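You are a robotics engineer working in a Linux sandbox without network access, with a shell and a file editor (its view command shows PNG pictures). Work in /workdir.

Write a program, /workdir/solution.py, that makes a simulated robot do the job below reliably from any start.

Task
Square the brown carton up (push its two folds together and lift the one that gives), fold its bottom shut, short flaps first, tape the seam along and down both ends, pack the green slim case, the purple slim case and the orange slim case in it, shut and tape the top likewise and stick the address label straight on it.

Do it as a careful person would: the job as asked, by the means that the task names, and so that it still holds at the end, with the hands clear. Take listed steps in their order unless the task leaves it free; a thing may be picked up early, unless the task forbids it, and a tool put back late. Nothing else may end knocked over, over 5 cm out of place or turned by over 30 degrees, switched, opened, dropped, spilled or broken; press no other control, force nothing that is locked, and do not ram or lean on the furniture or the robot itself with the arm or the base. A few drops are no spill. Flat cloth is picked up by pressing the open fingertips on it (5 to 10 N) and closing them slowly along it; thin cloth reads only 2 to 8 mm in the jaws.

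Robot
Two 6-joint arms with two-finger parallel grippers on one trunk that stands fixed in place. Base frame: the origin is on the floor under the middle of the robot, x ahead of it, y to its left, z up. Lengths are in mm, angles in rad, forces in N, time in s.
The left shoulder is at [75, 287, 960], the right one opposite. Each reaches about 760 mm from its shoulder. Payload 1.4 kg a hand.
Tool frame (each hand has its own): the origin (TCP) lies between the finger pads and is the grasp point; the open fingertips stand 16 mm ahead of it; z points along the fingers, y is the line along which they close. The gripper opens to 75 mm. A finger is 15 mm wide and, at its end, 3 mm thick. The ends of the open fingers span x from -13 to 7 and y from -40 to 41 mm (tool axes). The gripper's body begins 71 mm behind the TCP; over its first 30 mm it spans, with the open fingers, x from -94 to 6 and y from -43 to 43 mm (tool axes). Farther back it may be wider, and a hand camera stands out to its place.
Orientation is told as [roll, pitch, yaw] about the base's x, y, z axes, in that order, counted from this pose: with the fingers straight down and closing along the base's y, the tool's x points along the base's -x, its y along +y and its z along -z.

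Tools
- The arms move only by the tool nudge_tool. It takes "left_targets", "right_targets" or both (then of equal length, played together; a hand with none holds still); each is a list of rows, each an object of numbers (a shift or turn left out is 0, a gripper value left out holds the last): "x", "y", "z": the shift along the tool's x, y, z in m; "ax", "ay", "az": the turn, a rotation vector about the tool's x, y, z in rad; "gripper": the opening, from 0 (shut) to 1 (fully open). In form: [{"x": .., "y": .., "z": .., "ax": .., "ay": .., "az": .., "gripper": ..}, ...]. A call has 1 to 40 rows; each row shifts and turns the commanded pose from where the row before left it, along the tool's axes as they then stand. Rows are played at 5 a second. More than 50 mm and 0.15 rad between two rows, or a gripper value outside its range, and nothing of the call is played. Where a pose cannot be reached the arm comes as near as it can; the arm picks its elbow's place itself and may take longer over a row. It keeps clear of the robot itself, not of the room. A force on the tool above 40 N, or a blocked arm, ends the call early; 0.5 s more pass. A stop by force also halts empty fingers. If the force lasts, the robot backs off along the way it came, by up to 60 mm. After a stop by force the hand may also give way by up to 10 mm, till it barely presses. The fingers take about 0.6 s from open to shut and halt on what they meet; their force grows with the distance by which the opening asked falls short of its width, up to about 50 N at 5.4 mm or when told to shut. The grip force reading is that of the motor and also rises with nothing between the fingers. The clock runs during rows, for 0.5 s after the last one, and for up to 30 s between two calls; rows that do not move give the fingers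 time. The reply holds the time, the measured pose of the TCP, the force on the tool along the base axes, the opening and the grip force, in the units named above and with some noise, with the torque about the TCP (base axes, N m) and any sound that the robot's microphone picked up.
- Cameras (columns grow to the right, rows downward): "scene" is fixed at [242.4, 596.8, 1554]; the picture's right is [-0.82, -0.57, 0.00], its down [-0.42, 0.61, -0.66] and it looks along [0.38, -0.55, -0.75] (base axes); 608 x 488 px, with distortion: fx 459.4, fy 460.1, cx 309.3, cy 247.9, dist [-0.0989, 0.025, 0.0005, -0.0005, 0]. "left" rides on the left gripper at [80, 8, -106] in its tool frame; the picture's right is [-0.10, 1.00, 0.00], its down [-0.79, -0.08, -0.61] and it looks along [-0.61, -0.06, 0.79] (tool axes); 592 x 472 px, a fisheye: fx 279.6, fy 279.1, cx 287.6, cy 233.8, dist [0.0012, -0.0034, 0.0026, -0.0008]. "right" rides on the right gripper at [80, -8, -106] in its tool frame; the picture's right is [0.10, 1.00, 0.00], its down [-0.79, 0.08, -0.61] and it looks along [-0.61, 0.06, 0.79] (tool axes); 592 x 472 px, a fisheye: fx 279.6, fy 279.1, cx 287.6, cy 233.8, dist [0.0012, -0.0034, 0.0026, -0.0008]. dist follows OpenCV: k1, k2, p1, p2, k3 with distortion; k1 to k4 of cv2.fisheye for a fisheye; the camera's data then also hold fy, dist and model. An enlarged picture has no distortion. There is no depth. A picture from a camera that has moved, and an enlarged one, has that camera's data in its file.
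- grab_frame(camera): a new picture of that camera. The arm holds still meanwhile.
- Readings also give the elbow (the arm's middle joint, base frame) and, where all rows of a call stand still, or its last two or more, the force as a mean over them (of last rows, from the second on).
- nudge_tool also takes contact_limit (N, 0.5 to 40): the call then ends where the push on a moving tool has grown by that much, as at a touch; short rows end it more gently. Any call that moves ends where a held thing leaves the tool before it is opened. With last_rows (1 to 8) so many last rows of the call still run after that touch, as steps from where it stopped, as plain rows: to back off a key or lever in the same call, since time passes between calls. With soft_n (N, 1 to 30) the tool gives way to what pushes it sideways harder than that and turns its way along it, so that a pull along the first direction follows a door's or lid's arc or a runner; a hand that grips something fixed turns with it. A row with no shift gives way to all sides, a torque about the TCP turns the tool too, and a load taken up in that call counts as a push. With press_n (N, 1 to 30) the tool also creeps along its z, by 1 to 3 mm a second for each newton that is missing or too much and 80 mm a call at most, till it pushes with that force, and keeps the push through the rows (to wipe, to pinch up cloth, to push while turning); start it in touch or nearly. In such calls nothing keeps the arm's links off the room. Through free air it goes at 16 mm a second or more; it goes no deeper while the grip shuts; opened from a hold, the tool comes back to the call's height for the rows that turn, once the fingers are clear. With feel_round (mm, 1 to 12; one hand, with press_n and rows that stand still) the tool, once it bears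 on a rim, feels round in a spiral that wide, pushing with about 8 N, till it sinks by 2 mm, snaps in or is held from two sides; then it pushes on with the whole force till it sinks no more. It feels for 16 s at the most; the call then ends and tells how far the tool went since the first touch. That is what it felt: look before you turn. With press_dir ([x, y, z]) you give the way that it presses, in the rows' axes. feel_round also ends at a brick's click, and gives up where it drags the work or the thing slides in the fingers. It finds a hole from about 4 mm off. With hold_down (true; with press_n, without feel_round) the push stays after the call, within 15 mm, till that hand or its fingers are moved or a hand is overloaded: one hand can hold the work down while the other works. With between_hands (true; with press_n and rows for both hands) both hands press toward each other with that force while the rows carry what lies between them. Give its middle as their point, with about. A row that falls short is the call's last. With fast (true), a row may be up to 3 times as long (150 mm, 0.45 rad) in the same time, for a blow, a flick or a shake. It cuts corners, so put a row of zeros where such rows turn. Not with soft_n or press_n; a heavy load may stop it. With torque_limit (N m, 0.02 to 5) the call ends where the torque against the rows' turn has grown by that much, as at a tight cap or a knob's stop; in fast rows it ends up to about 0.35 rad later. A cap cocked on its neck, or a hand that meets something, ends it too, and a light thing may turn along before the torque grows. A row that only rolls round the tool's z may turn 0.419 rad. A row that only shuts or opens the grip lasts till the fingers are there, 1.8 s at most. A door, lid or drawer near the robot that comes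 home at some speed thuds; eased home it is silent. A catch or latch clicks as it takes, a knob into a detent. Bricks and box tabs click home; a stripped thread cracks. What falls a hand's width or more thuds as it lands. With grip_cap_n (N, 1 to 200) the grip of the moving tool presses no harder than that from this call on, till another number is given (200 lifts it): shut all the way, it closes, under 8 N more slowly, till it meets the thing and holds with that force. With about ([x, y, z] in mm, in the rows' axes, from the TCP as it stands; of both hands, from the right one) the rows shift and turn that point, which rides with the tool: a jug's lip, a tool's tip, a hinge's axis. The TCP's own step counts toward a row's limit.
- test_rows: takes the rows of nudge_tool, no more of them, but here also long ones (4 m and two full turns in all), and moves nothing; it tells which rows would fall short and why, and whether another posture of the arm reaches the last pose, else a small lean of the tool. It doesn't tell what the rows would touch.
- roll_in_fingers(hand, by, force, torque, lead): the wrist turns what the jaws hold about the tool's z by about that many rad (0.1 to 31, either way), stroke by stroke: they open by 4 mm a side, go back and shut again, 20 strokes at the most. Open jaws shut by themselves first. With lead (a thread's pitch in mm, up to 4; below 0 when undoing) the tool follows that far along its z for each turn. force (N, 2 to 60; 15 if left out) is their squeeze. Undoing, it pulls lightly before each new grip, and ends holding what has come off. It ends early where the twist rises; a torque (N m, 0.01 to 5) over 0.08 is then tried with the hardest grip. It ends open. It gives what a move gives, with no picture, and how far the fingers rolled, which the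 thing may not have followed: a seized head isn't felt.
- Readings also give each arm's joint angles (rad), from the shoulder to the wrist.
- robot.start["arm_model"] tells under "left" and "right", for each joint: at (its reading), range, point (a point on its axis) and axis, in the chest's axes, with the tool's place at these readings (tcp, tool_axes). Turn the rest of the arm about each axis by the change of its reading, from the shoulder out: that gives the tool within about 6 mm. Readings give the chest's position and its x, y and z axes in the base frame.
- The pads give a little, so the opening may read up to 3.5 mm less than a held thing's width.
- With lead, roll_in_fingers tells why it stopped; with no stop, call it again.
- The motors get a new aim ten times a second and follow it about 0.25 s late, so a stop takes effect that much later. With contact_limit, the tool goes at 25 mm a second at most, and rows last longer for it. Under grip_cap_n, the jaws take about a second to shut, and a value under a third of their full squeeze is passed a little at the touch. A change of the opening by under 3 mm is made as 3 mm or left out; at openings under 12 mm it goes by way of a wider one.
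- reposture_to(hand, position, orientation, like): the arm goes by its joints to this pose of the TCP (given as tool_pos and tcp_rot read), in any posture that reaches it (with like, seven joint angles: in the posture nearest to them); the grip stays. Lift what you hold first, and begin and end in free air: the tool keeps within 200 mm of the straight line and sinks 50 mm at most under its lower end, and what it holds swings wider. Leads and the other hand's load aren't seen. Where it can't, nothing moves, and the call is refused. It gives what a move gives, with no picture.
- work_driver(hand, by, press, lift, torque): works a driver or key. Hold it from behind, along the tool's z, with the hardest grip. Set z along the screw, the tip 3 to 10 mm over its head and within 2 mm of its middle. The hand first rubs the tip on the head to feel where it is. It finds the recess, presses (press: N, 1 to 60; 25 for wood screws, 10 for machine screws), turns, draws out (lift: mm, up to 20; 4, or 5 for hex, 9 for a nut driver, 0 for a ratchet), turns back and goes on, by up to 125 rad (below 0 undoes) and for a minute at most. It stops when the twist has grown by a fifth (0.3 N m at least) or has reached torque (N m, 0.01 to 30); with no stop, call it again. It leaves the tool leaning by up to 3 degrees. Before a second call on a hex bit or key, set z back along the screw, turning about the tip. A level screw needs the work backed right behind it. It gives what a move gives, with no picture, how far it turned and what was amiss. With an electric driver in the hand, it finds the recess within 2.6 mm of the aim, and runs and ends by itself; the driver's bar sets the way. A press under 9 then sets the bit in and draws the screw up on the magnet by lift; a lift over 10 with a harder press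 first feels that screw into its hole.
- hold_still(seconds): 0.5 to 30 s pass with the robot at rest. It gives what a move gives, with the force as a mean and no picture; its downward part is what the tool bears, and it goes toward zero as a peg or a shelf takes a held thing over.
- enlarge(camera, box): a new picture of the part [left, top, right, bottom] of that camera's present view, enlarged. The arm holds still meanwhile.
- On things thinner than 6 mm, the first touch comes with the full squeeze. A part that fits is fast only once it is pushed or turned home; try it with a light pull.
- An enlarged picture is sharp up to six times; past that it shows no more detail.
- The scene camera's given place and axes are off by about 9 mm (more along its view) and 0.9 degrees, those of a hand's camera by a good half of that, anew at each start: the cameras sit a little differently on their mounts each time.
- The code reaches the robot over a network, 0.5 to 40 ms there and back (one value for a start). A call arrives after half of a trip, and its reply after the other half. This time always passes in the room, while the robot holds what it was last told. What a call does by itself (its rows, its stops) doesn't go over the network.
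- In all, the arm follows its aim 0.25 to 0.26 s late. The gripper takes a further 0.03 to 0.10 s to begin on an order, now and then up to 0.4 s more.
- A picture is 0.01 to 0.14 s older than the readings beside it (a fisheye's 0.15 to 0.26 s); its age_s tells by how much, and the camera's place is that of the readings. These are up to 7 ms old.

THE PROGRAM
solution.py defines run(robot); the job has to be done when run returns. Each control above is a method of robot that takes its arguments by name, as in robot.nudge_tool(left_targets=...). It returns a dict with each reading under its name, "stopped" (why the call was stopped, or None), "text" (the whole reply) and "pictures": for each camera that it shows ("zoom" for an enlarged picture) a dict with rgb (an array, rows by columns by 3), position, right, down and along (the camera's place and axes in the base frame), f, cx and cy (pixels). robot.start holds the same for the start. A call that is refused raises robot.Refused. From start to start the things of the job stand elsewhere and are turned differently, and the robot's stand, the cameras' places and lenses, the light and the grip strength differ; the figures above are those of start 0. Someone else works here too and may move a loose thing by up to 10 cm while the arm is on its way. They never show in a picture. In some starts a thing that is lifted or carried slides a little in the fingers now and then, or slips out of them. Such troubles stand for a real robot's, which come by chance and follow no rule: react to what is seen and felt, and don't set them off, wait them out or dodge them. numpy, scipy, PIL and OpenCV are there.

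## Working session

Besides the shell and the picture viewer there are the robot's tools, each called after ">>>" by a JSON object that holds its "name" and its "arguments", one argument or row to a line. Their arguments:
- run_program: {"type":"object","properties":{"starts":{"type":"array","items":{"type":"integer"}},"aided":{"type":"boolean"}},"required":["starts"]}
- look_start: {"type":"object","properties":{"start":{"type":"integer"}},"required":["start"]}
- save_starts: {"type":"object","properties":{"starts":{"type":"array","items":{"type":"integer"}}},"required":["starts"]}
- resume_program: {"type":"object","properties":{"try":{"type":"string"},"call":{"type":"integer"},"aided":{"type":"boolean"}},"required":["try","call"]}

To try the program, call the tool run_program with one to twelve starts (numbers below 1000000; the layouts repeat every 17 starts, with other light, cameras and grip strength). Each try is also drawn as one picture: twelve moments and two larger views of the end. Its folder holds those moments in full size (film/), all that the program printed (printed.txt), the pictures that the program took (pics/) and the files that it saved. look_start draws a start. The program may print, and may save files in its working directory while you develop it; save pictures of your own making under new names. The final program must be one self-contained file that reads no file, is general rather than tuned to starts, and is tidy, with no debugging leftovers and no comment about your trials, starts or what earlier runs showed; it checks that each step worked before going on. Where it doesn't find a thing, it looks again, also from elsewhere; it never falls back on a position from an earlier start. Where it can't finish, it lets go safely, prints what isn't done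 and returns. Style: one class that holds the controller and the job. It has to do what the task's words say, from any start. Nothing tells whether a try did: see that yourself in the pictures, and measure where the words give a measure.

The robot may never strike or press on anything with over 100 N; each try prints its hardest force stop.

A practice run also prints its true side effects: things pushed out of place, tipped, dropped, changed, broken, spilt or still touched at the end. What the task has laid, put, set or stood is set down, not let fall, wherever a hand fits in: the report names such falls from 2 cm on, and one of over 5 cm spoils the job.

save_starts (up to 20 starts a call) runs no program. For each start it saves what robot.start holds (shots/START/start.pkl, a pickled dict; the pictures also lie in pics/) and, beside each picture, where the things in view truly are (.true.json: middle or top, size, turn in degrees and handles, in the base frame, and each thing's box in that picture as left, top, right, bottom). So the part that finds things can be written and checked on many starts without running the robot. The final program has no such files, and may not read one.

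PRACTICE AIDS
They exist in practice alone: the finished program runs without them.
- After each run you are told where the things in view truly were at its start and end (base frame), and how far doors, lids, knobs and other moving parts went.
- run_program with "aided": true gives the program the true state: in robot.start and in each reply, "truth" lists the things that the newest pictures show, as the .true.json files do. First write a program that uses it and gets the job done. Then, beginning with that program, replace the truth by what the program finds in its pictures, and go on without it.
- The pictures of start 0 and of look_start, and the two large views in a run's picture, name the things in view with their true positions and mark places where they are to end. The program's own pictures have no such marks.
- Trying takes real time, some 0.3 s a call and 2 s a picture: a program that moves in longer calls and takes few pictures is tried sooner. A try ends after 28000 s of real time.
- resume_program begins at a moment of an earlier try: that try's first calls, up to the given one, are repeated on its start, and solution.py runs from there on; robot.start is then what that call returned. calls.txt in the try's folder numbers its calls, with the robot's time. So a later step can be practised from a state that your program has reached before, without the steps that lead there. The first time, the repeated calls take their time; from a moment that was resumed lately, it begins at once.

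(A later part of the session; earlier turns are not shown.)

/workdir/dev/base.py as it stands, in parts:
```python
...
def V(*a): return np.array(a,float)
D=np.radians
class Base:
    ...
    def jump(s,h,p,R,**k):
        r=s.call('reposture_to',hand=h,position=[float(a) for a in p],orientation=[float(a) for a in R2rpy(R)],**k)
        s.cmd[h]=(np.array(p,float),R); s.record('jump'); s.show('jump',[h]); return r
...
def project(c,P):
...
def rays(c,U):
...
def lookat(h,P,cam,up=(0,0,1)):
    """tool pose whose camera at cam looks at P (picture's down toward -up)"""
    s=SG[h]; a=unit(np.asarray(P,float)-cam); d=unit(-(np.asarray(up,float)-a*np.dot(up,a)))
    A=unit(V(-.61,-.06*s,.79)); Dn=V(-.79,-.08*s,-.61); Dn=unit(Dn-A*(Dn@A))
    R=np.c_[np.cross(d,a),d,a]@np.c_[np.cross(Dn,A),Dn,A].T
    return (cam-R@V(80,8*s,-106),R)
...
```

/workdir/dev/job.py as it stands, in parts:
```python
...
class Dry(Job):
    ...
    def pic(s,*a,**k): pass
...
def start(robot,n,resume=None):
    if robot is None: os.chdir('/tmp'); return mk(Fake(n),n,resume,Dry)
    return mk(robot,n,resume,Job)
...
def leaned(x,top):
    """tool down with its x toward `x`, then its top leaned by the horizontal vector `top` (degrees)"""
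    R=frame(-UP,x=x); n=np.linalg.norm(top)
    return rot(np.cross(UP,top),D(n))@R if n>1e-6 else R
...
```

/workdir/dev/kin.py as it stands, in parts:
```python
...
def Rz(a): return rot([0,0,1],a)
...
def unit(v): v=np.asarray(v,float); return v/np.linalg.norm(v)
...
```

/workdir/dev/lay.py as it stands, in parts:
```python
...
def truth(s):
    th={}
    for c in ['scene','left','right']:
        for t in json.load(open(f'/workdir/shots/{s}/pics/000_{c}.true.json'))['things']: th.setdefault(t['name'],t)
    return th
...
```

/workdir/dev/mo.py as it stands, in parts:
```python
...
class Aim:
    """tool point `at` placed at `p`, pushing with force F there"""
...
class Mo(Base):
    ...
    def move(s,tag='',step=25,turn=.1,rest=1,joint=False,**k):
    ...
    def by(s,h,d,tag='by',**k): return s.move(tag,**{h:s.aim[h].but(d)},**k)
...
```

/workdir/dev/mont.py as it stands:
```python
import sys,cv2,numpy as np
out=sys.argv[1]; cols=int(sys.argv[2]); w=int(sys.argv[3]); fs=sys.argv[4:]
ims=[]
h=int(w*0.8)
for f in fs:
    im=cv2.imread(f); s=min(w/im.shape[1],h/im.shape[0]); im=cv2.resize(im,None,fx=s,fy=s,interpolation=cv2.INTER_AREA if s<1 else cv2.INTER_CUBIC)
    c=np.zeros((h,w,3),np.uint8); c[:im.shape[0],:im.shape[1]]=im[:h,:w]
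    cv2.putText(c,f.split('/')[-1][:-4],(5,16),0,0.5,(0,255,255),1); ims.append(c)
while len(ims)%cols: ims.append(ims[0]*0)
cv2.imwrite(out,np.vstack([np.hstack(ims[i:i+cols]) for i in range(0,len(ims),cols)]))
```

View /workdir/dev/a.png

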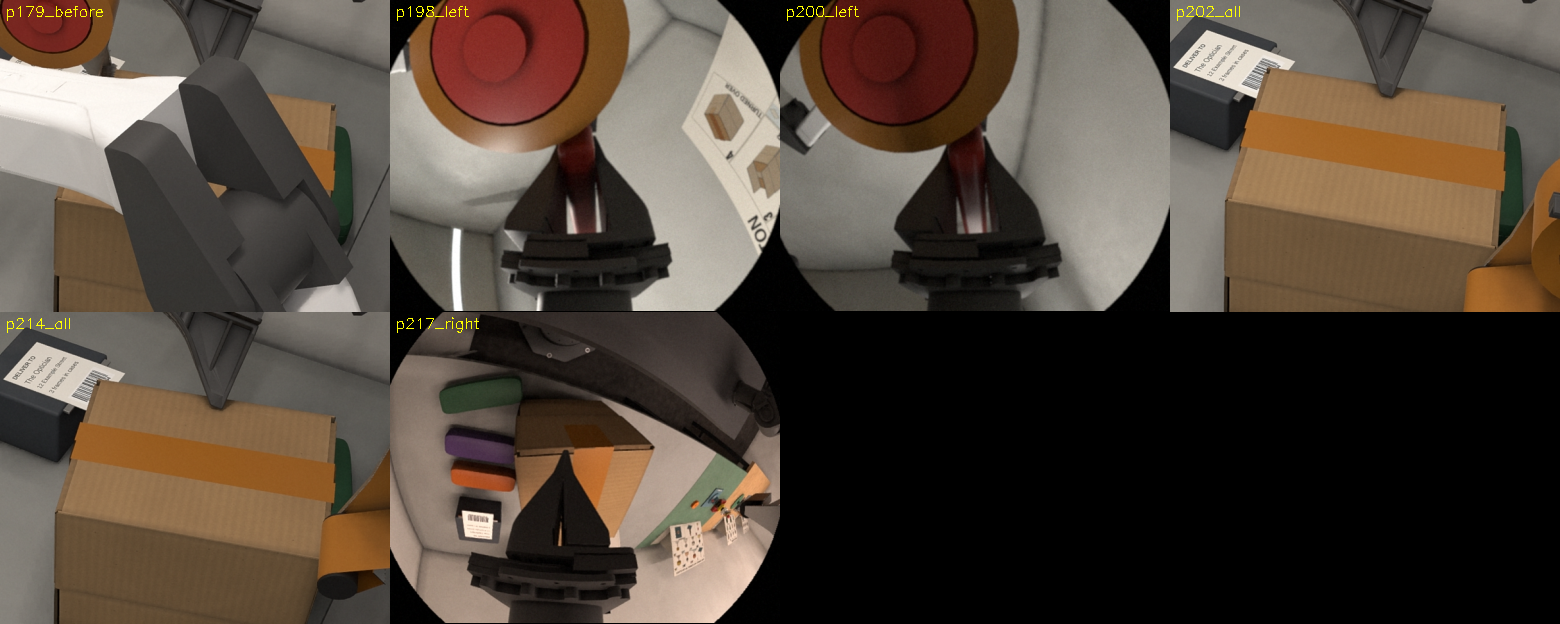

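```bash
cd /workdir
python3 - <<'E'
import sys; sys.path.insert(0,'/workdir/dev')
from base import *
o=[]
for f,c,psi in(('061_start4/p171_all',(429.5,1),16),('063_start4/p196_all',(384,-23.5),15),('064_start4/p214_all',(382,-17.2),15.5),('063_start4/p167_top',(384,-23),15)):
    p=pickle.load(open(f'runs/{f}.pkl','rb')); G=Rz(D(psi)); a,b=np.meshgrid(np.arange(-140,140,.2),np.arange(40,-40,-.2))
    P=V(*c,928.5)+a[...,None]*G[:,0]+b[...,None]*G[:,1]; U=project(p,P.reshape(-1,3)).reshape(*a.shape,2).astype(np.float32)
    im=cv2.remap(p['rgb'][:,:,::-1],U[...,0],U[...,1],1)[80:320].copy()
    for x in range(-140,140,10): cv2.line(im,((x+140)*5,0),((x+140)*5,14 if x%50 else 30),(255,255,0),1)
    o.append(im)
cv2.imwrite('dev/a.png',np.vstack(o))
E
```

```text
(no output)
```

View /workdir/dev/a.png

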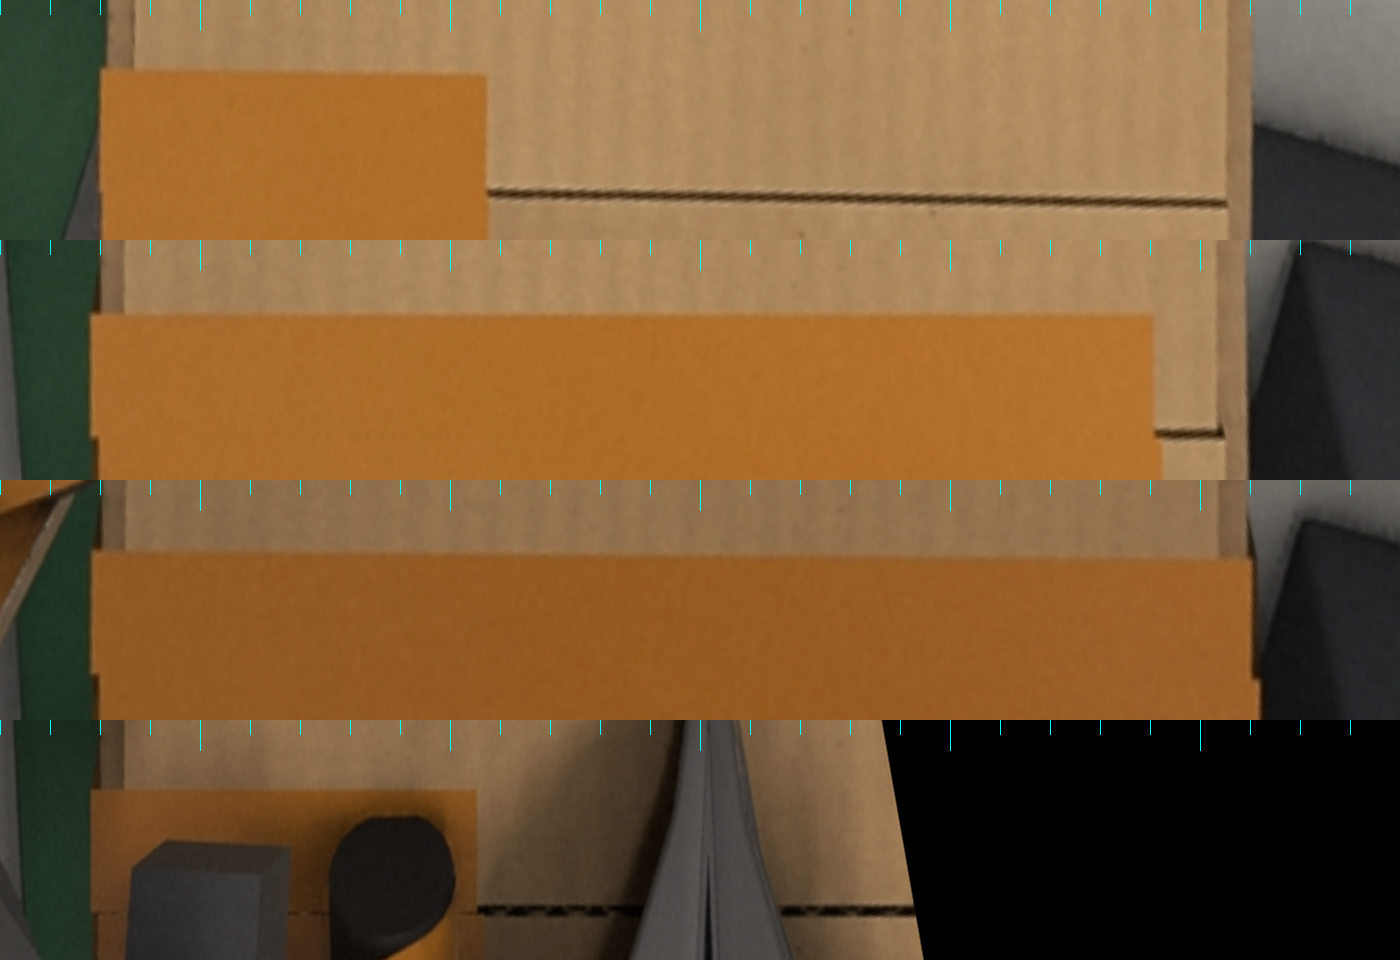

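```bash
cd /workdir
python3 - <<'E'
import cv2
im=cv2.imread('runs/064_start4/p217_right.png'); cv2.imwrite('dev/a.png',cv2.resize(im[110:260,190:410],None,fx=4,fy=4,interpolation=cv2.INTER_CUBIC))
E
```

```text
(no output)
```

View /workdir/dev/a.png

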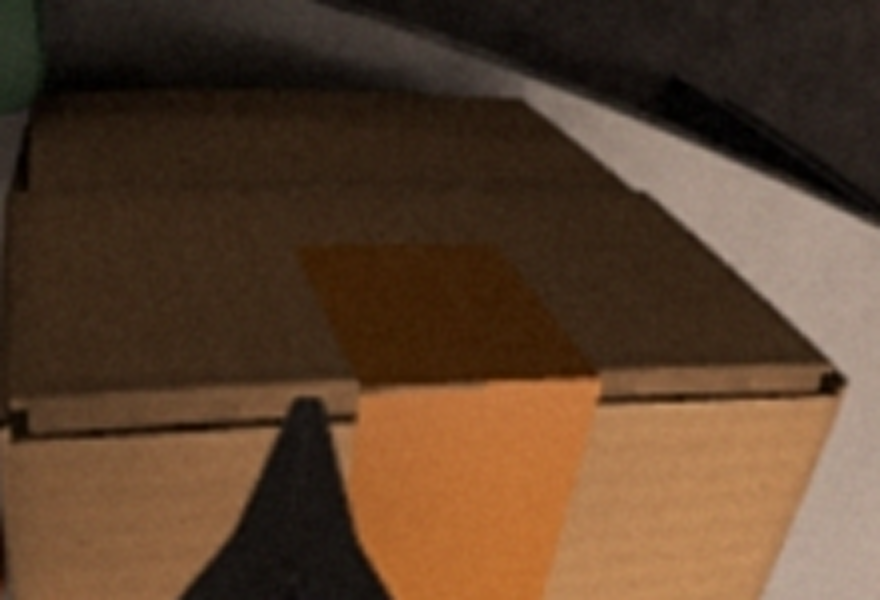

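```bash
cd /workdir && cat dev/lay.py | head -40; python3 dev/lay.py >/dev/null; python3 - <<'E'
import sys; sys.path.insert(0,'/workdir/dev')
from lay import truth
for s in range(17):
    T=truth(s); o=[]
    for n,k in(('brown carton','C'),('green slim case','g'),('purple slim case','p'),('orange slim case','o'),('address label','L'),('red tape gun','G'),('leaflet','F')):
        if n in T: t=T[n]; o.append('%s(%d,%d,%d)'%(k,t['centre'][0],t['centre'][1],t['yaw']))
    print(s,*o)
E
```

```text
import sys; sys.path.insert(0,'/workdir/dev')
from base import *
def truth(s):
    th={}
    for c in ['scene','left','right']:
        for t in json.load(open(f'/workdir/shots/{s}/pics/000_{c}.true.json'))['things']: th.setdefault(t['name'],t)
    return th
if __name__=='__main__':
    ims=[]
    for s in range(17):
        d=pickle.load(open(f'/workdir/shots/{s}/start.pkl','rb')); c=d['pictures']['scene']; k=3.4
        X,Y=np.meshgrid(np.arange(900,0,-k),np.arange(800,-500,-k),indexing='ij')
        u=project(c,np.stack([X,Y,X*0+742],-1).reshape(-1,3)).reshape(*X.shape,2).astype(np.float32)
        im=cv2.remap(c['rgb'][:,:,::-1],u[...,0],u[...,1],cv2.INTER_LINEAR)
        px=lambda p:(int((800-p[1])/k),int((900-p[0])/k))
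        for n,t in truth(s).items():
            if 'centre' in t and 'size' in t and 'carton ' not in n:
                R=Rz(D(t['yaw'])); a,b_=t['size'][0]/2,t['size'][1]/2; x0=-a
                if n=='brown carton': a=280;b_=137
                cv2.polylines(im,[np.array([px(t['centre']+R@V(x,y,0)) for x,y in((x0,-b_),(a,-b_),(a,b_),(x0,b_))])],True,(0,255,0) if 'carton' in n else (0,255,255),1)
        for x in (300,430): cv2.line(im,px((x,800)),px((x,-500)),(255,0,0),1)
        for y in (0,400): cv2.line(im,px((0,y)),px((900,y)),(255,0,0),1)
        cv2.putText(im,str(s),(5,25),0,.9,(0,0,255),2); ims.append(im)
    ims+=[ims[0]*0]*3
    cv2.imwrite('/workdir/dev/a.png',np.vstack([np.hstack(ims[r*5:r*5+5]) for r in range(4)]))
0 C(535,235,-90) g(399,-202,-61) p(501,-175,-90) o(604,-195,71) L(705,-180,-90)
1 C(450,197,-86) g(240,-240,-87) p(324,-247,-86) o(419,-191,-74) L(542,-197,-119)
2 C(356,221,-66) g(278,-229,-87) p(351,-175,-90) o(428,-169,81) L(542,-159,-107) F(690,188,-84)
3 C(466,136,-83) g(365,-257,-88) p(467,-264,-88) o(626,-216,99) L(720,-280,-88)
4 C(435,235,-90) g(317,-175,-90) p(401,-175,-90) o(485,-175,-90) L(605,-180,-90)
5 C(489,241,-98) g(329,-151,-91) p(409,-195,-92) o(487,-153,-88) L(595,-196,-56)
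6 C(514,188,-97) g(299,-258,-104) p(405,-214,-85) o(536,-206,-105) L(666,-165,-115)
7 C(429,213,-95) g(267,-225,-90) p(351,-225,-90) o(435,-225,-90) L(555,-230,-90)
8 C(258,387,-76) g(320,-18,-43) p(402,20,-39) o(565,44,174) L(470,218,-76)
9 C(520,156,-117) g(353,-253,-96) p(445,-263,-79) o(582,-227,-90) L(727,-215,-111)
10 g(377,-252,94) p(458,-203,-85) o(538,-222,-88) L(625,-260,-83)
11 C(562,230,-108) g(343,-229,-107) p(451,-175,-90) o(535,-175,-90) L(655,-180,-90)
12 C(471,208,-73) g(318,-255,87) p(437,-316,-121) o(492,-133,26) L(651,-179,-50)
13 C(527,230,-101) g(343,-290,97) p(433,-161,-79) o(541,-141,-85) L(626,-148,-90)
14 C(473,176,-102) g(363,-171,84) p(458,-237,-85) o(533,-243,-90) L(629,-176,-72) G(525,419,17)
15 C(447,240,-103) g(306,-162,-98) p(440,-188,-172) o(641,48,-72) L(625,-177,-114)
16 C(485,185,-90) g(367,-225,-90) p(451,-225,-90) o(535,-225,-90) L(655,-230,-90)
```

View /workdir/dev/a.png

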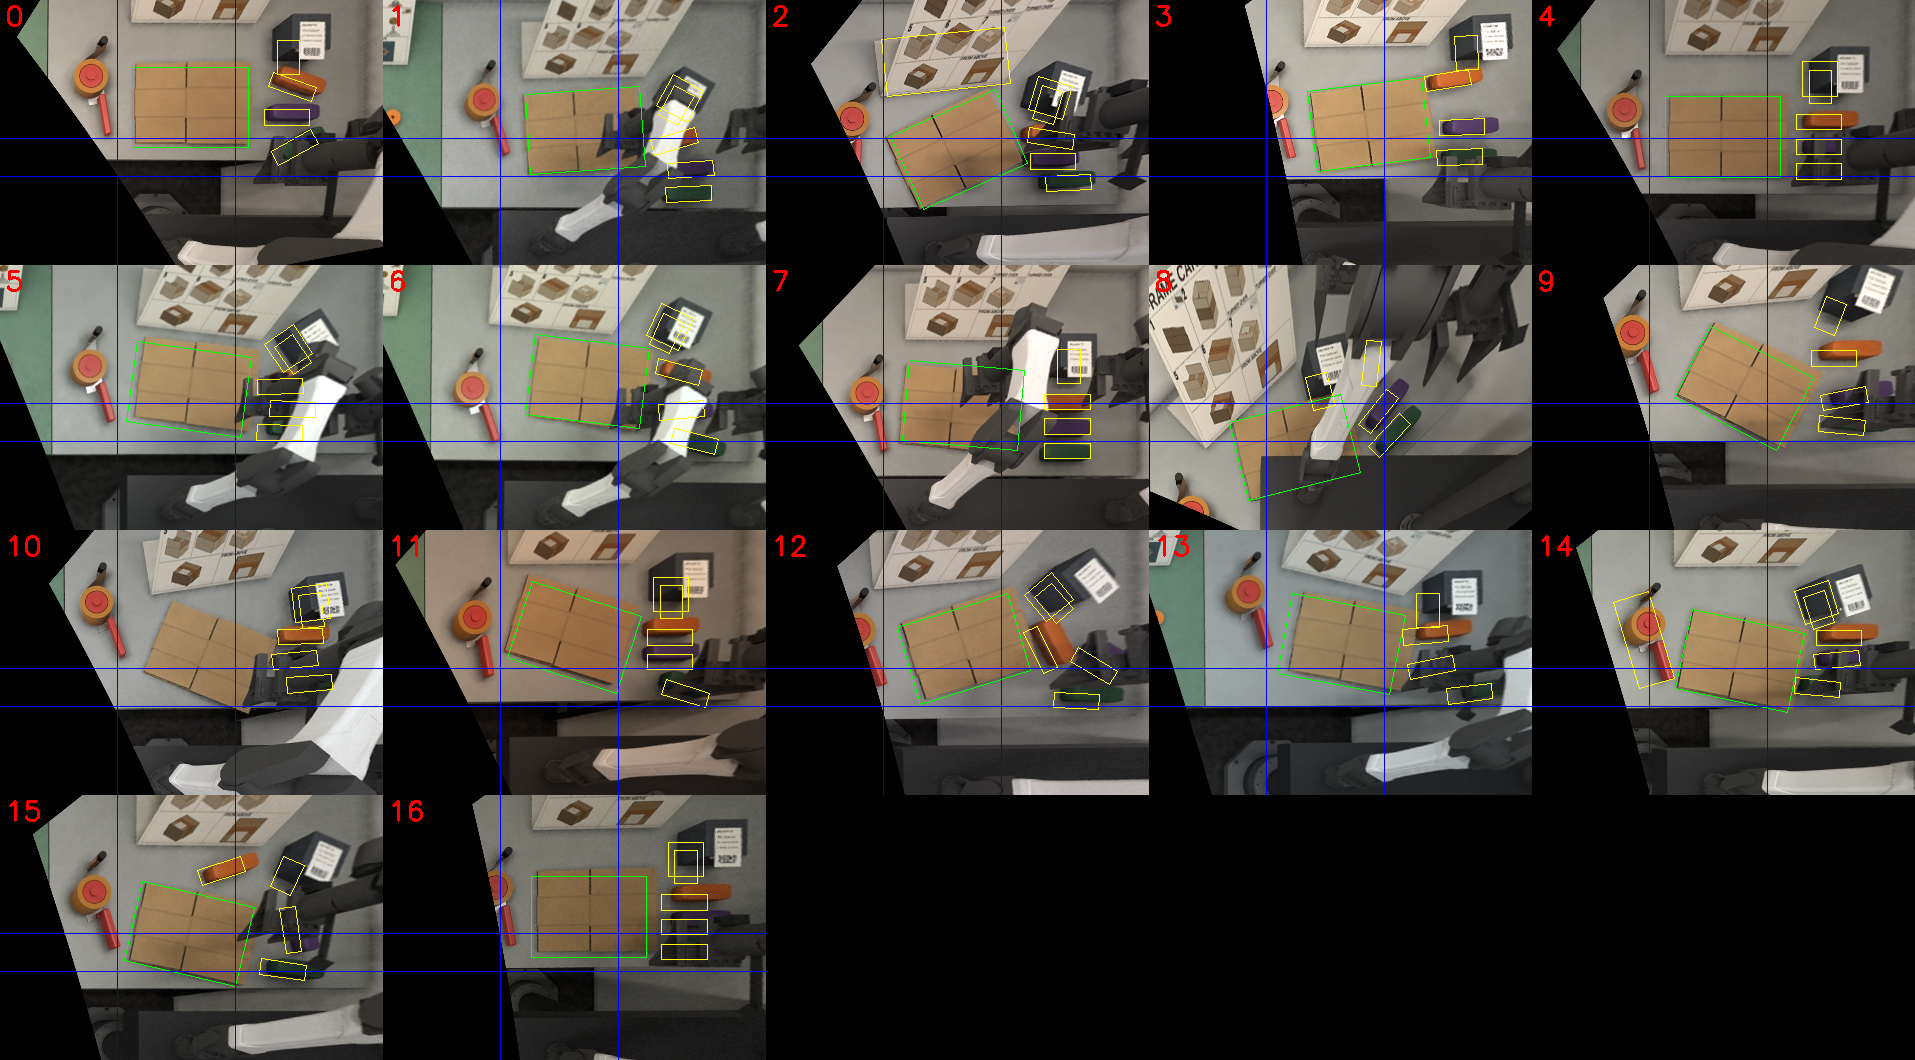

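```bash
cd /workdir && cp solution.py dev/s5.py
cat > solution.py <<'E'
import sys; sys.path.insert(0,'/workdir/dev')
from job import *
def run(robot):
    b=start(robot,4); b.quiet=True; rng=np.random.default_rng(1)
    if robot: pickle.dump({k:v for k,v in robot.start.items()},open('start.pkl','wb'))
    park={h:Aim(V(250,SG[h]*330,1060),leaned(V(-1,0,0),V(-15,0,0)),TIP,grip=0) for h in H}
    def pts(h,q):
        p,R=fk(h,q); return p+np.array([V(0,0,16),V(85,0,-126),V(-90,44,-80),V(-90,-44,-80)])@R.T
    def ok(h,q):
        P=pts(h,q); return P[:,2].min()>880 and P[:,0].max()<520 and P[:,0].min()>190 and (SG[h]*P[:,1]).min()>-110 and P[:,1].min()>-370 and P[:,1].max()<520 and P[:,2].max()<1250
    b.move('park',**park); b.pic('scene'); b.pic('scene','sz',[40,60,380,340])
    for h in H:
        q0=ik(h,park[h].tcp,park[h].R)[0]; Q=[]
        while len(Q)<22:
            q=rng.uniform(LO+.15,HI-.15); q[0]=rng.uniform(-.3,1.1)
            p,R=fk(h,q); d=R.T@(V(740,190,880)-p-R@V(80,0,-106)); d/=np.linalg.norm(d)
            if d@V(-.55,0,.83)>.78 and not(abs(d[1])<.3 and d[0]<-.55) and ik(h,p,R)[1]>.1 and np.allclose(ik(h,p,R)[0],q) and all(ok(h,q0+(q-q0)*t) for t in np.linspace(.1,1,10)): Q.append(q); q0=q
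        for i,q in enumerate(Q):
            b.move('go',joint=True,turn=.14,step=45,rest=2,**{h:Aim(*fk(h,q))}); b.pic(h)
            if i%6==2:
                for s in(1,-1):
                    b.move('go',joint=True,rest=2,**{h:[Aim(*fk(h,q+s*.07)),Aim(*fk(h,q))]}); b.pic(h)
        b.by(h,UP*0)
        q1=ik(h,park[h].tcp,park[h].R)[0]
        if not robot: print('home',[ok(h,q+(q1-q)*t) for t in np.linspace(0,.9,10)],np.ptp(Q,axis=0))
        b.move('park',joint=True,**{h:park[h]})
if __name__=='__main__': run(None)
E
time python3 solution.py 2>&1| grep -E "!!|Error|home"
```

```text
Still running in the background as job /tmp/bash_jobs.1000/3001716e3ef3 (pid 7783).
```

```bash
kill -- -$(cat /tmp/bash_jobs.1000/3001716e3ef3/pid) 2>/dev/null; cd /workdir && python3 - <<'E'
s=open('solution.py').read()
i=s.index("        while len(Q)<22:"); j=s.index("        for i,q in enumerate(Q):")
s=s[:i]+'''        for _ in range(20000):
            if len(Q)==22: break
            cam=rng.uniform((220,-300,920),(450,450,1200)); p,R=lookat(h,V(740,190,880),cam,rng.normal(size=3)); R=R@rot(rng.normal(size=3),rng.uniform(0,.7)); p=cam-R@V(80,0,-106)
            q,m=ik(h,p,R); d=unit(R.T@(V(740,190,880)-cam))
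            if m>.12 and not(abs(d[1])<.3 and d[0]<-.55) and all(ok(h,q0+(q-q0)*t) for t in np.linspace(1,.2,9)): Q.append(q); q0=q
'''+s[j:]
s=s.replace("np.ptp(Q,axis=0))","len(Q),np.min(Q,0),np.max(Q,0))").replace("V(250,SG[h]*330,1060)","V(330,SG[h]*300,1040)").replace("P[:,1].min()>-370","P[:,1].min()>-390")
open('solution.py','w').write(s)
E
timeout 200 python3 solution.py 2>&1| grep -E "!!|Error|home"
```

```text
home [np.True_, np.True_, np.True_, np.True_, np.True_, np.True_, np.True_, np.True_, np.True_, np.True_] 22 [-0.7 -0.8  1.2 -0.9  0.3 -1.6] [0.9 0.4 2.6 1.2 2.7 1.6]
home [np.True_, np.True_, np.True_, np.True_, np.True_, np.True_, np.True_, np.True_, np.True_, np.True_] 22 [-0.1 -0.3  1.2 -1.3  0.4 -1.7] [1.1 0.5 2.7 1.3 2.4 1.8]
```

>>> {"name": "run_program", "arguments": {
  "starts": [4,7],
  "aided": true
}}

```text
start 4: the program ran to its end; ended at 225 s after 128 calls; force stops 0; side effects: none; picture: runs/065_start4/film.png
truly, at the start (base frame, mm): brown carton middle [435.0, 235.0, 742.0], turned -90.0 degrees; green slim case middle [317.0, -175.0, 759.0], turned -90.0 degrees; brown carton inside top [390.0, 235.0, 828.0], turned -90.0 degrees; purple slim case middle [401.0, -175.0, 759.0], turned -90.0 degrees; orange slim case middle [485.0, -175.0, 759.0], turned -90.0 degrees; address label middle [605.0, -180.0, 815.0], turned -90.0 degrees; brown carton right bottom flap middle [345.0, 40.0, 745.0], turned to -0.0 degrees (shut 90.0, open 0.0); brown carton back bottom flap middle [341.0, 65.0, 752.0], turned to 0.0 degrees (shut 90.0, open 0.0); brown carton back wall middle [435.0, 65.0, 752.0], turned to 178.0 degrees (shut 90.0, open 0.0); brown carton front bottom flap middle [341.0, 235.0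, 742.0], turned to 0.0 degrees (shut 90.0, open 0.0); brown carton left bottom flap middle [345.0, 260.0, 749.0], turned to 0.0 degrees (shut 90.0, open 0.0); brown carton back top flap middle [529.0, 65.0, 752.0], turned to 0.0 degrees (shut 90.0, open 0.0); brown carton left wall middle [435.0, 260.0, 749.0], turned to 2.0 degrees (shut 90.0, open 0.0); label feeder middle [631.0, -180.0, 777.0], turned -90.0 degrees; brown carton front top flap middle [529.0, 235.0, 742.0], turned to 0.0 degrees (shut 90.0, open 0.0); brown carton left top flap middle [525.0, 260.0, 749.0], turned to 0.0 degrees (shut 90.0, open 0.0)
truly, at the end (base frame, mm): brown carton middle [435.0, 235.0, 742.0], turned -90.0 degrees; green slim case middle [317.0, -175.0, 759.0], turned -90.0 degrees; brown carton inside top [390.0, 235.0, 828.0], turned -90.0 degrees; purple slim case middle [401.0, -175.0, 759.0], turned -90.0 degrees; orange slim case middle [485.0, -175.0, 759.0], turned -90.0 degrees; address label middle [605.0, -180.0, 815.0], turned -90.0 degrees; brown carton left bottom flap middle [345.0, 260.0, 749.0], turned to 0.0 degrees (shut 90.0, open 0.0); brown carton front bottom flap middle [341.0, 235.0, 742.0], turned to 0.0 degrees (shut 90.0, open 0.0); brown carton left wall middle [435.0, 260.0, 749.0], turned to 2.0 degrees (shut 90.0, open 0.0); brown carton left top flap middle [525.0, 260.0, 749.0], turned to 0.0 degrees (shut 90.0, open 0.0); brown carton front top flap middle [529.0, 235.0, 742.0], turned to 0.0 degrees (shut 90.0, open 0.0); red tape gun middle [469.0, 484.0, 769.0], turned 10.0 degrees; brown carton back bottom flap middle [341.0, 65.0, 752.0], turned to 0.0 degrees (shut 90.0, open 0.0); brown carton back wall middle [435.0, 65.0,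 752.0], turned to 178.0 degrees (shut 90.0, open 0.0); brown carton right bottom flap middle [345.0, 40.0, 745.0], turned to -0.0 degrees (shut 90.0, open 0.0); brown carton right wall middle [435.0, 40.0, 745.0], turned to 2.0 degrees (shut 90.0, open 0.0)
truly, parts that move: brown carton right bottom flap turns from 90 (shut) to 0 (open) degrees: -0 at the start, -0 to -0 on the way, -0 at the end; brown carton back bottom flap turns from 90 (shut) to 0 (open) degrees: 0 at the start, 0 to 0 on the way, 0 at the end; brown carton back wall turns from 90 (shut) to 0 (open) degrees: 178 at the start, 178 to 178 on the way, 178 at the end; brown carton front bottom flap turns from 90 (shut) to 0 (open) degrees: 0 at the start, 0 to 0 on the way, 0 at the end; brown carton left bottom flap turns from 90 (shut) to 0 (open) degrees: 0 at the start, 0 to 0 on the way, 0 at the end; brown carton back top flap turns from 90 (shut) to 0 (open) degrees: 0 at the start, 0 to 0 on the way, 0 at the end; brown carton left wall turns from 90 (shut) to 0 (open) degrees: 2 at the start, 2 to 2 on the way, 2 at the end; brown carton front top flap turns from 90 (shut) to 0 (open) degrees: 0 at the start, 0 to 0 on the way, 0 at the end

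start 7: the program ran to its end; ended at 225 s after 128 calls; force stops 0; side effects: none; picture: runs/065_start7/film.png
truly, at the start (base frame, mm): brown carton middle [429.0, 213.0, 742.0], turned -95.0 degrees; green slim case middle [267.0, -225.0, 759.0], turned -90.0 degrees; brown carton inside top [385.0, 217.0, 828.0], turned -95.0 degrees; purple slim case middle [351.0, -225.0, 759.0], turned -90.0 degrees; orange slim case middle [435.0, -225.0, 759.0], turned -90.0 degrees; address label middle [555.0, -230.0, 815.0], turned -90.0 degrees; brown carton left bottom flap middle [342.0, 247.0, 749.0], turned to 0.0 degrees (shut 90.0, open 0.0); brown carton front bottom flap middle [336.0, 222.0, 742.0], turned to 0.0 degrees (shut 90.0, open 0.0); brown carton left wall middle [432.0, 238.0, 749.0], turned to 2.0 degrees (shut 90.0, open 0.0); brown carton back bottom flap middle [320.0, 53.0, 752.0], turned to 0.0 degrees (shut 90.0, open 0.0); brown carton back wall middle [413.0, 44.0, 752.0], turned to 178.0 degrees (shut 90.0, open 0.0); brown carton right bottom flap middle [322.0, 28.0, 745.0], turned to -0.0 degrees (shut 90.0, open 0.0); brown carton right wall middle [411.0, 19.0, 745.0], turned to 2.0 degrees (shut 90.0, open 0.0); brown carton left top flap middle [521.0, 230.0, 749.0], turned to 0.0 degrees (shut 90.0, open 0.0); brown carton front top flap middle [523.0, 204.0, 742.0], turned to 0.0 degrees (shut 90.0, open 0.0); brown carton back top flap middle [507.0, 35.0, 752.0], turned to 0.0 degrees (shut 90.0, open 0.0)
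truly, at the end (base frame, mm): brown carton middle [429.0, 213.0, 742.0], turned -95.0 degrees; green slim case middle [267.0, -225.0, 759.0], turned -90.0 degrees; brown carton inside top [385.0, 217.0, 828.0], turned -95.0 degrees; purple slim case middle [351.0, -225.0, 759.0], turned -90.0 degrees; orange slim case middle [435.0, -225.0, 759.0], turned -90.0 degrees; address label middle [555.0, -230.0, 815.0], turned -90.0 degrees; brown carton left bottom flap middle [342.0, 247.0, 749.0], turned to 0.0 degrees (shut 90.0, open 0.0); brown carton front bottom flap middle [336.0, 222.0, 742.0], turned to 0.0 degrees (shut 90.0, open 0.0); brown carton left wall middle [432.0, 238.0, 749.0], turned to 2.0 degrees (shut 90.0, open 0.0); red tape gun middle [419.0, 434.0, 769.0], turned 10.0 degrees; brown carton left top flap middle [521.0, 230.0, 749.0], turned to 0.0 degrees (shut 90.0, open 0.0); label feeder middle [581.0, -230.0, 777.0], turned -90.0 degrees; brown carton front top flap middle [523.0, 204.0, 742.0], turned to 0.0 degrees (shut 90.0, open 0.0); brown carton back bottom flap middle [320.0, 53.0, 752.0], turned to 0.0 degrees (shut 90.0, open 0.0); brown carton back wall middle [413.0, 44.0, 752.0], turned to 178.0 degrees (shut 90.0, open 0.0); brown carton right bottom flap middle [322.0, 28.0, 745.0], turned to -0.0 degrees (shut 90.0, open 0.0)
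truly, parts that move: brown carton left bottom flap turns from 90 (shut) to 0 (open) degrees: 0 at the start, 0 to 0 on the way, 0 at the end; brown carton front bottom flap turns from 90 (shut) to 0 (open) degrees: 0 at the start, 0 to 0 on the way, 0 at the end; brown carton left wall turns from 90 (shut) to 0 (open) degrees: 2 at the start, 2 to 2 on the way, 2 at the end; brown carton back bottom flap turns from 90 (shut) to 0 (open) degrees: 0 at the start, 0 to 0 on the way, 0 at the end; brown carton back wall turns from 90 (shut) to 0 (open) degrees: 178 at the start, 178 to 178 on the way, 178 at the end; brown carton right bottom flap turns from 90 (shut) to 0 (open) degrees: -0 at the start, -0 to -0 on the way, -0 at the end; brown carton right wall turns from 90 (shut) to 0 (open) degrees: 2 at the start, 2 to 2 on the way, 2 at the end; brown carton left top flap turns from 90 (shut) to 0 (open) degrees: 0 at the start, 0 to 0 on the way, 0 at the end
```

```bash
cd /workdir && ls -d runs/06[5-9]* && python3 dev/mont.py dev/a.png 7 220 $(ls runs/06[56]_start4/p*_left.png | head -14) $(ls runs/06[56]_start4/p*_right.png | head -14); grep -v " T" runs/06[56]_start*/log.txt | head
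```

```text
runs/065_start4
runs/065_start7
```

View /workdir/dev/a.png

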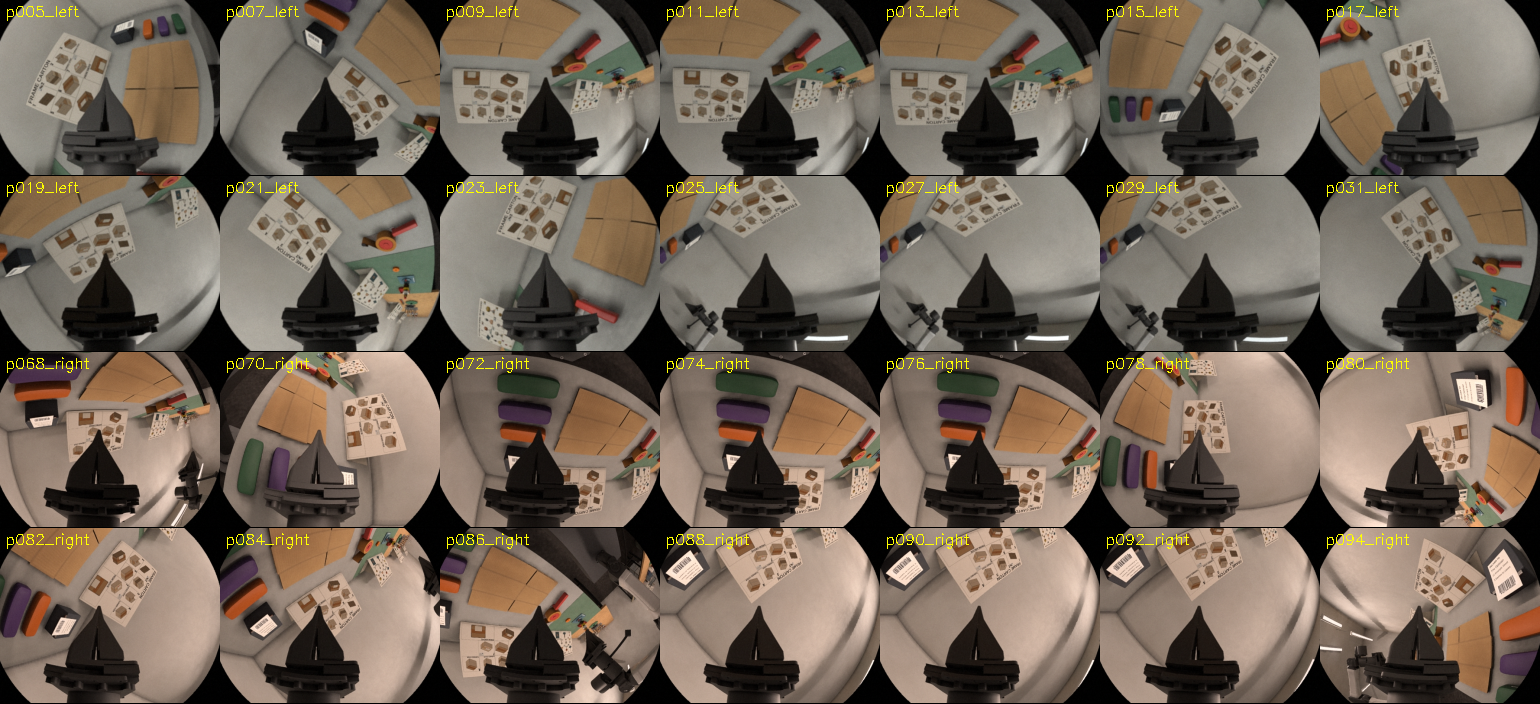

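```bash
cd /workdir && cat > dev/ba.py <<'E'
import sys,glob; sys.path.insert(0,'/workdir/dev')
from base import *
import scipy.sparse as sp, scipy.sparse.linalg as sl
def camR(c): return Ro.from_matrix(np.c_[c['right'],c['down'],c['along']]).as_matrix()
def load(run):
    hist={e['n']:e for e in pickle.load(open(f'/workdir/runs/{run}/hist.pkl','rb'))}; V_=[]
    for f in sorted(glob.glob(f'/workdir/runs/{run}/p*.pkl')):
        c=pickle.load(open(f,'rb')); n=int(os.path.basename(f)[1:4]); c['name']=os.path.basename(f)[5:-4]; c['r']=hist[n]['r']; c['e']=hist[n]; V_.append(c)
    return V_
def feats(c):
    g=cv2.resize(cv2.cvtColor(c['rgb'],cv2.COLOR_RGB2GRAY),None,fx=2,fy=2,interpolation=cv2.INTER_CUBIC); m=np.full(g.shape,255,np.uint8)
    if c['name'] in H: cv2.fillPoly(m,[np.array([(280,195),(180,320),(140,350),(140,472),(450,472),(450,350),(400,320)])*2],0)
    k,d=cv2.SIFT_create(1500,contrastThreshold=.02,enable_precise_upscale=True).detectAndCompute(g,m); U=np.array([p.pt for p in k])/2-.25
    c['U']=U; c['d']=np.sqrt(d/d.sum(1,keepdims=True)); c['ray']=rays(c,U)@camR(c)
def match(a,b):
    S=a['d']@b['d'].T; j=S.argmax(1); i=np.arange(len(j)); s=np.partition(S,-2,1)[:,-2:]; ok=(S.argmax(0)[j]==i)&((1-s[:,1])<.6*(1-s[:,0])); i,j=i[ok],j[ok]
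    A,B=a['ray'][i],b['ray'][j]; n=np.cross(A@camR(a).T,B@camR(b).T); t=a['position']-b['position']
    ok=(A[:,2]>.3)&(B[:,2]>.3)&((np.abs(n@unit(t+1e-6))<.15)|(np.linalg.norm(t)<30)); i,j,A,B=i[ok],j[ok],A[ok],B[ok]
    if len(i)<15: return []
    E,m=cv2.findEssentialMat(A[:,:2]/A[:,2:],B[:,:2]/B[:,2:],np.eye(3),cv2.RANSAC,.999,.004)
    if m is None or m.sum()<14: return []
    m=m.ravel()>0; return list(zip(i[m],j[m]))
def tracks(C):
    par={}
    def f(x):
        while par.setdefault(x,x)!=x: par[x]=par[par[x]]; x=par[x]
        return x
    for a in range(len(C)):
        for b in range(a):
            for i,j in match(C[a],C[b]): par[f((a,i))]=f((b,j))
    T={}
    for x in list(par): T.setdefault(f(x),[]).append(x)
    O=[]
    for t in T.values():
        cs=[c for c,_ in t]; t=[x for x in t if cs.count(x[0])==1]
        if len(t)>=3 and np.ptp([C[c]['position'] for c,_ in t],axis=0).max()>60: O.append(t)
    ci=np.array([c for t in O for c,_ in t]); pi=np.array([k for k,t in enumerate(O) for _ in t]); ray=np.array([C[c]['ray'][i] for t in O for c,i in t])
    return ci,pi,ray
def skew(v): z=np.zeros(len(v)); return np.stack([z,-v[:,2],v[:,1],v[:,2],z,-v[:,0],-v[:,1],v[:,0],z],1).reshape(-1,3,3)
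def tri(P,R,ci,pi,ray,w):
    d=np.einsum('nij,nj->ni',R[ci],ray); M=(np.eye(3)-d[:,:,None]*d[:,None])*w[:,None,None]; n=pi.max()+1
    A=np.zeros((n,3,3)); b=np.zeros((n,3)); np.add.at(A,pi,M); np.add.at(b,pi,np.einsum('nij,nj->ni',M,P[ci])); return np.linalg.solve(A+1e-9*np.eye(3),b[...,None])[...,0]
def ba(P0,R0_,ci,pi,ray,iters=40):
    P,R=P0.copy(),R0_.copy(); X=tri(P,R,ci,pi,ray,np.ones(len(ci))); nc=len(P); n=len(X); N=len(ci)
    for it in range(iters):
        d=np.einsum('nij,nj->ni',R[ci],ray); g=X[pi]-P[ci]; L=np.linalg.norm(g,axis=1); g/=L[:,None]; r=g-d; e=np.linalg.norm(r,axis=1)
        sc=max(.05*.75**it,.0015); w=1/np.sqrt(1+(e/sc)**2)/sc*(L>100)*(e<1)
        JX=(np.eye(3)-g[:,:,None]*g[:,None])/L[:,None,None]; J=np.concatenate([-JX,skew(d),JX],2)*w[:,None,None]
        cols=np.concatenate([ci[:,None]*6+np.arange(6),nc*6+pi[:,None]*3+np.arange(3)],1)
        J=sp.csr_matrix((J.ravel(),(np.repeat(np.arange(3*N),9),np.repeat(cols[:,None],3,1).ravel())),shape=(3*N,6*nc+3*n))
        pw=np.r_[np.tile([1/15]*3+[1/.1]*3,nc),np.full(3*n,1e-3)]**2; dev=np.r_[np.c_[P-P0,Ro.from_matrix(R@R0_.transpose(0,2,1)).as_rotvec()].ravel(),np.zeros(3*n)]
        Hh=(J.T@J+sp.diags(pw)).tocsr(); gr=-J.T@(r*w[:,None]).ravel()-pw*dev; k=6*nc
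        Vi=np.zeros((n,3,3)); Hp=Hh[k:,k:].tocoo(); Vi[Hp.row//3,Hp.row%3,Hp.col%3]=Hp.data; Vi=sp.bsr_matrix((np.linalg.inv(Vi),np.arange(n),np.arange(n+1))); W=Hh[:k,k:]
        S=(Hh[:k,:k]-W@Vi@W.T).toarray(); dc=np.linalg.solve(S,gr[:k]-W@(Vi@gr[k:])); dx=Vi@(gr[k:]-W.T@dc); dc=dc.reshape(-1,6)
        P+=dc[:,:3]; R=Ro.from_rotvec(dc[:,3:]).as_matrix()@R; X+=dx.reshape(-1,3)
    return P,R,X,e
if __name__=='__main__':
  for run in sys.argv[1:]:
    C=load(run)
    for c in C: feats(c)
    ci,pi,ray=tracks(C); P0=np.array([c['position'] for c in C]); Q=np.array([camR(c) for c in C]); P,R,X,e=ba(P0,Q,ci,pi,ray)
    good=np.bincount(ci[e<.004],minlength=len(C)); print(run,len(X),len(ci),'median px',np.median(e)*280,'inliers',good)
    pickle.dump(dict(C=[{k:v for k,v in c.items() if k not in('rgb','d')} for c in C],P=P,R=R,X=X,good=good,obs=(ci,pi,ray,e)),open(f'/workdir/runs/{run}/ba.pk','wb'))
E
time timeout 550 python3 dev/ba.py 065_start4 065_start7
```

```text
065_start4 1999 19433 median px 0.3340995718328704 inliers [269 129 208 125 274 290 286 182 121 193 275 211 177 181 160 187 215 125 195 138 251 230 250 143 141 159 141 179 157 160 166 189 223 370 196 222 221 312 130 345 429 183
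 411 404 396 207 207 349 255 307 256 250 256 370 280 457 235 276 388 398 388 311]
065_start7 2267 23221 median px 0.31877419733833573 inliers [236 112 265 193 429 417 427 221 165 276 380 296 205 209 243 313 233 225 263 213 384 366 356 218 179 224 202 256 223 213 244 258 251 408 215 222 239 353 216 343 436 239
 416 432 384 226 291 395 298 315 268 277 275 395 311 433 295 376 388 389 420 376]
real	1m44.307s
user	2m33.637s
sys	0m11.812s
```

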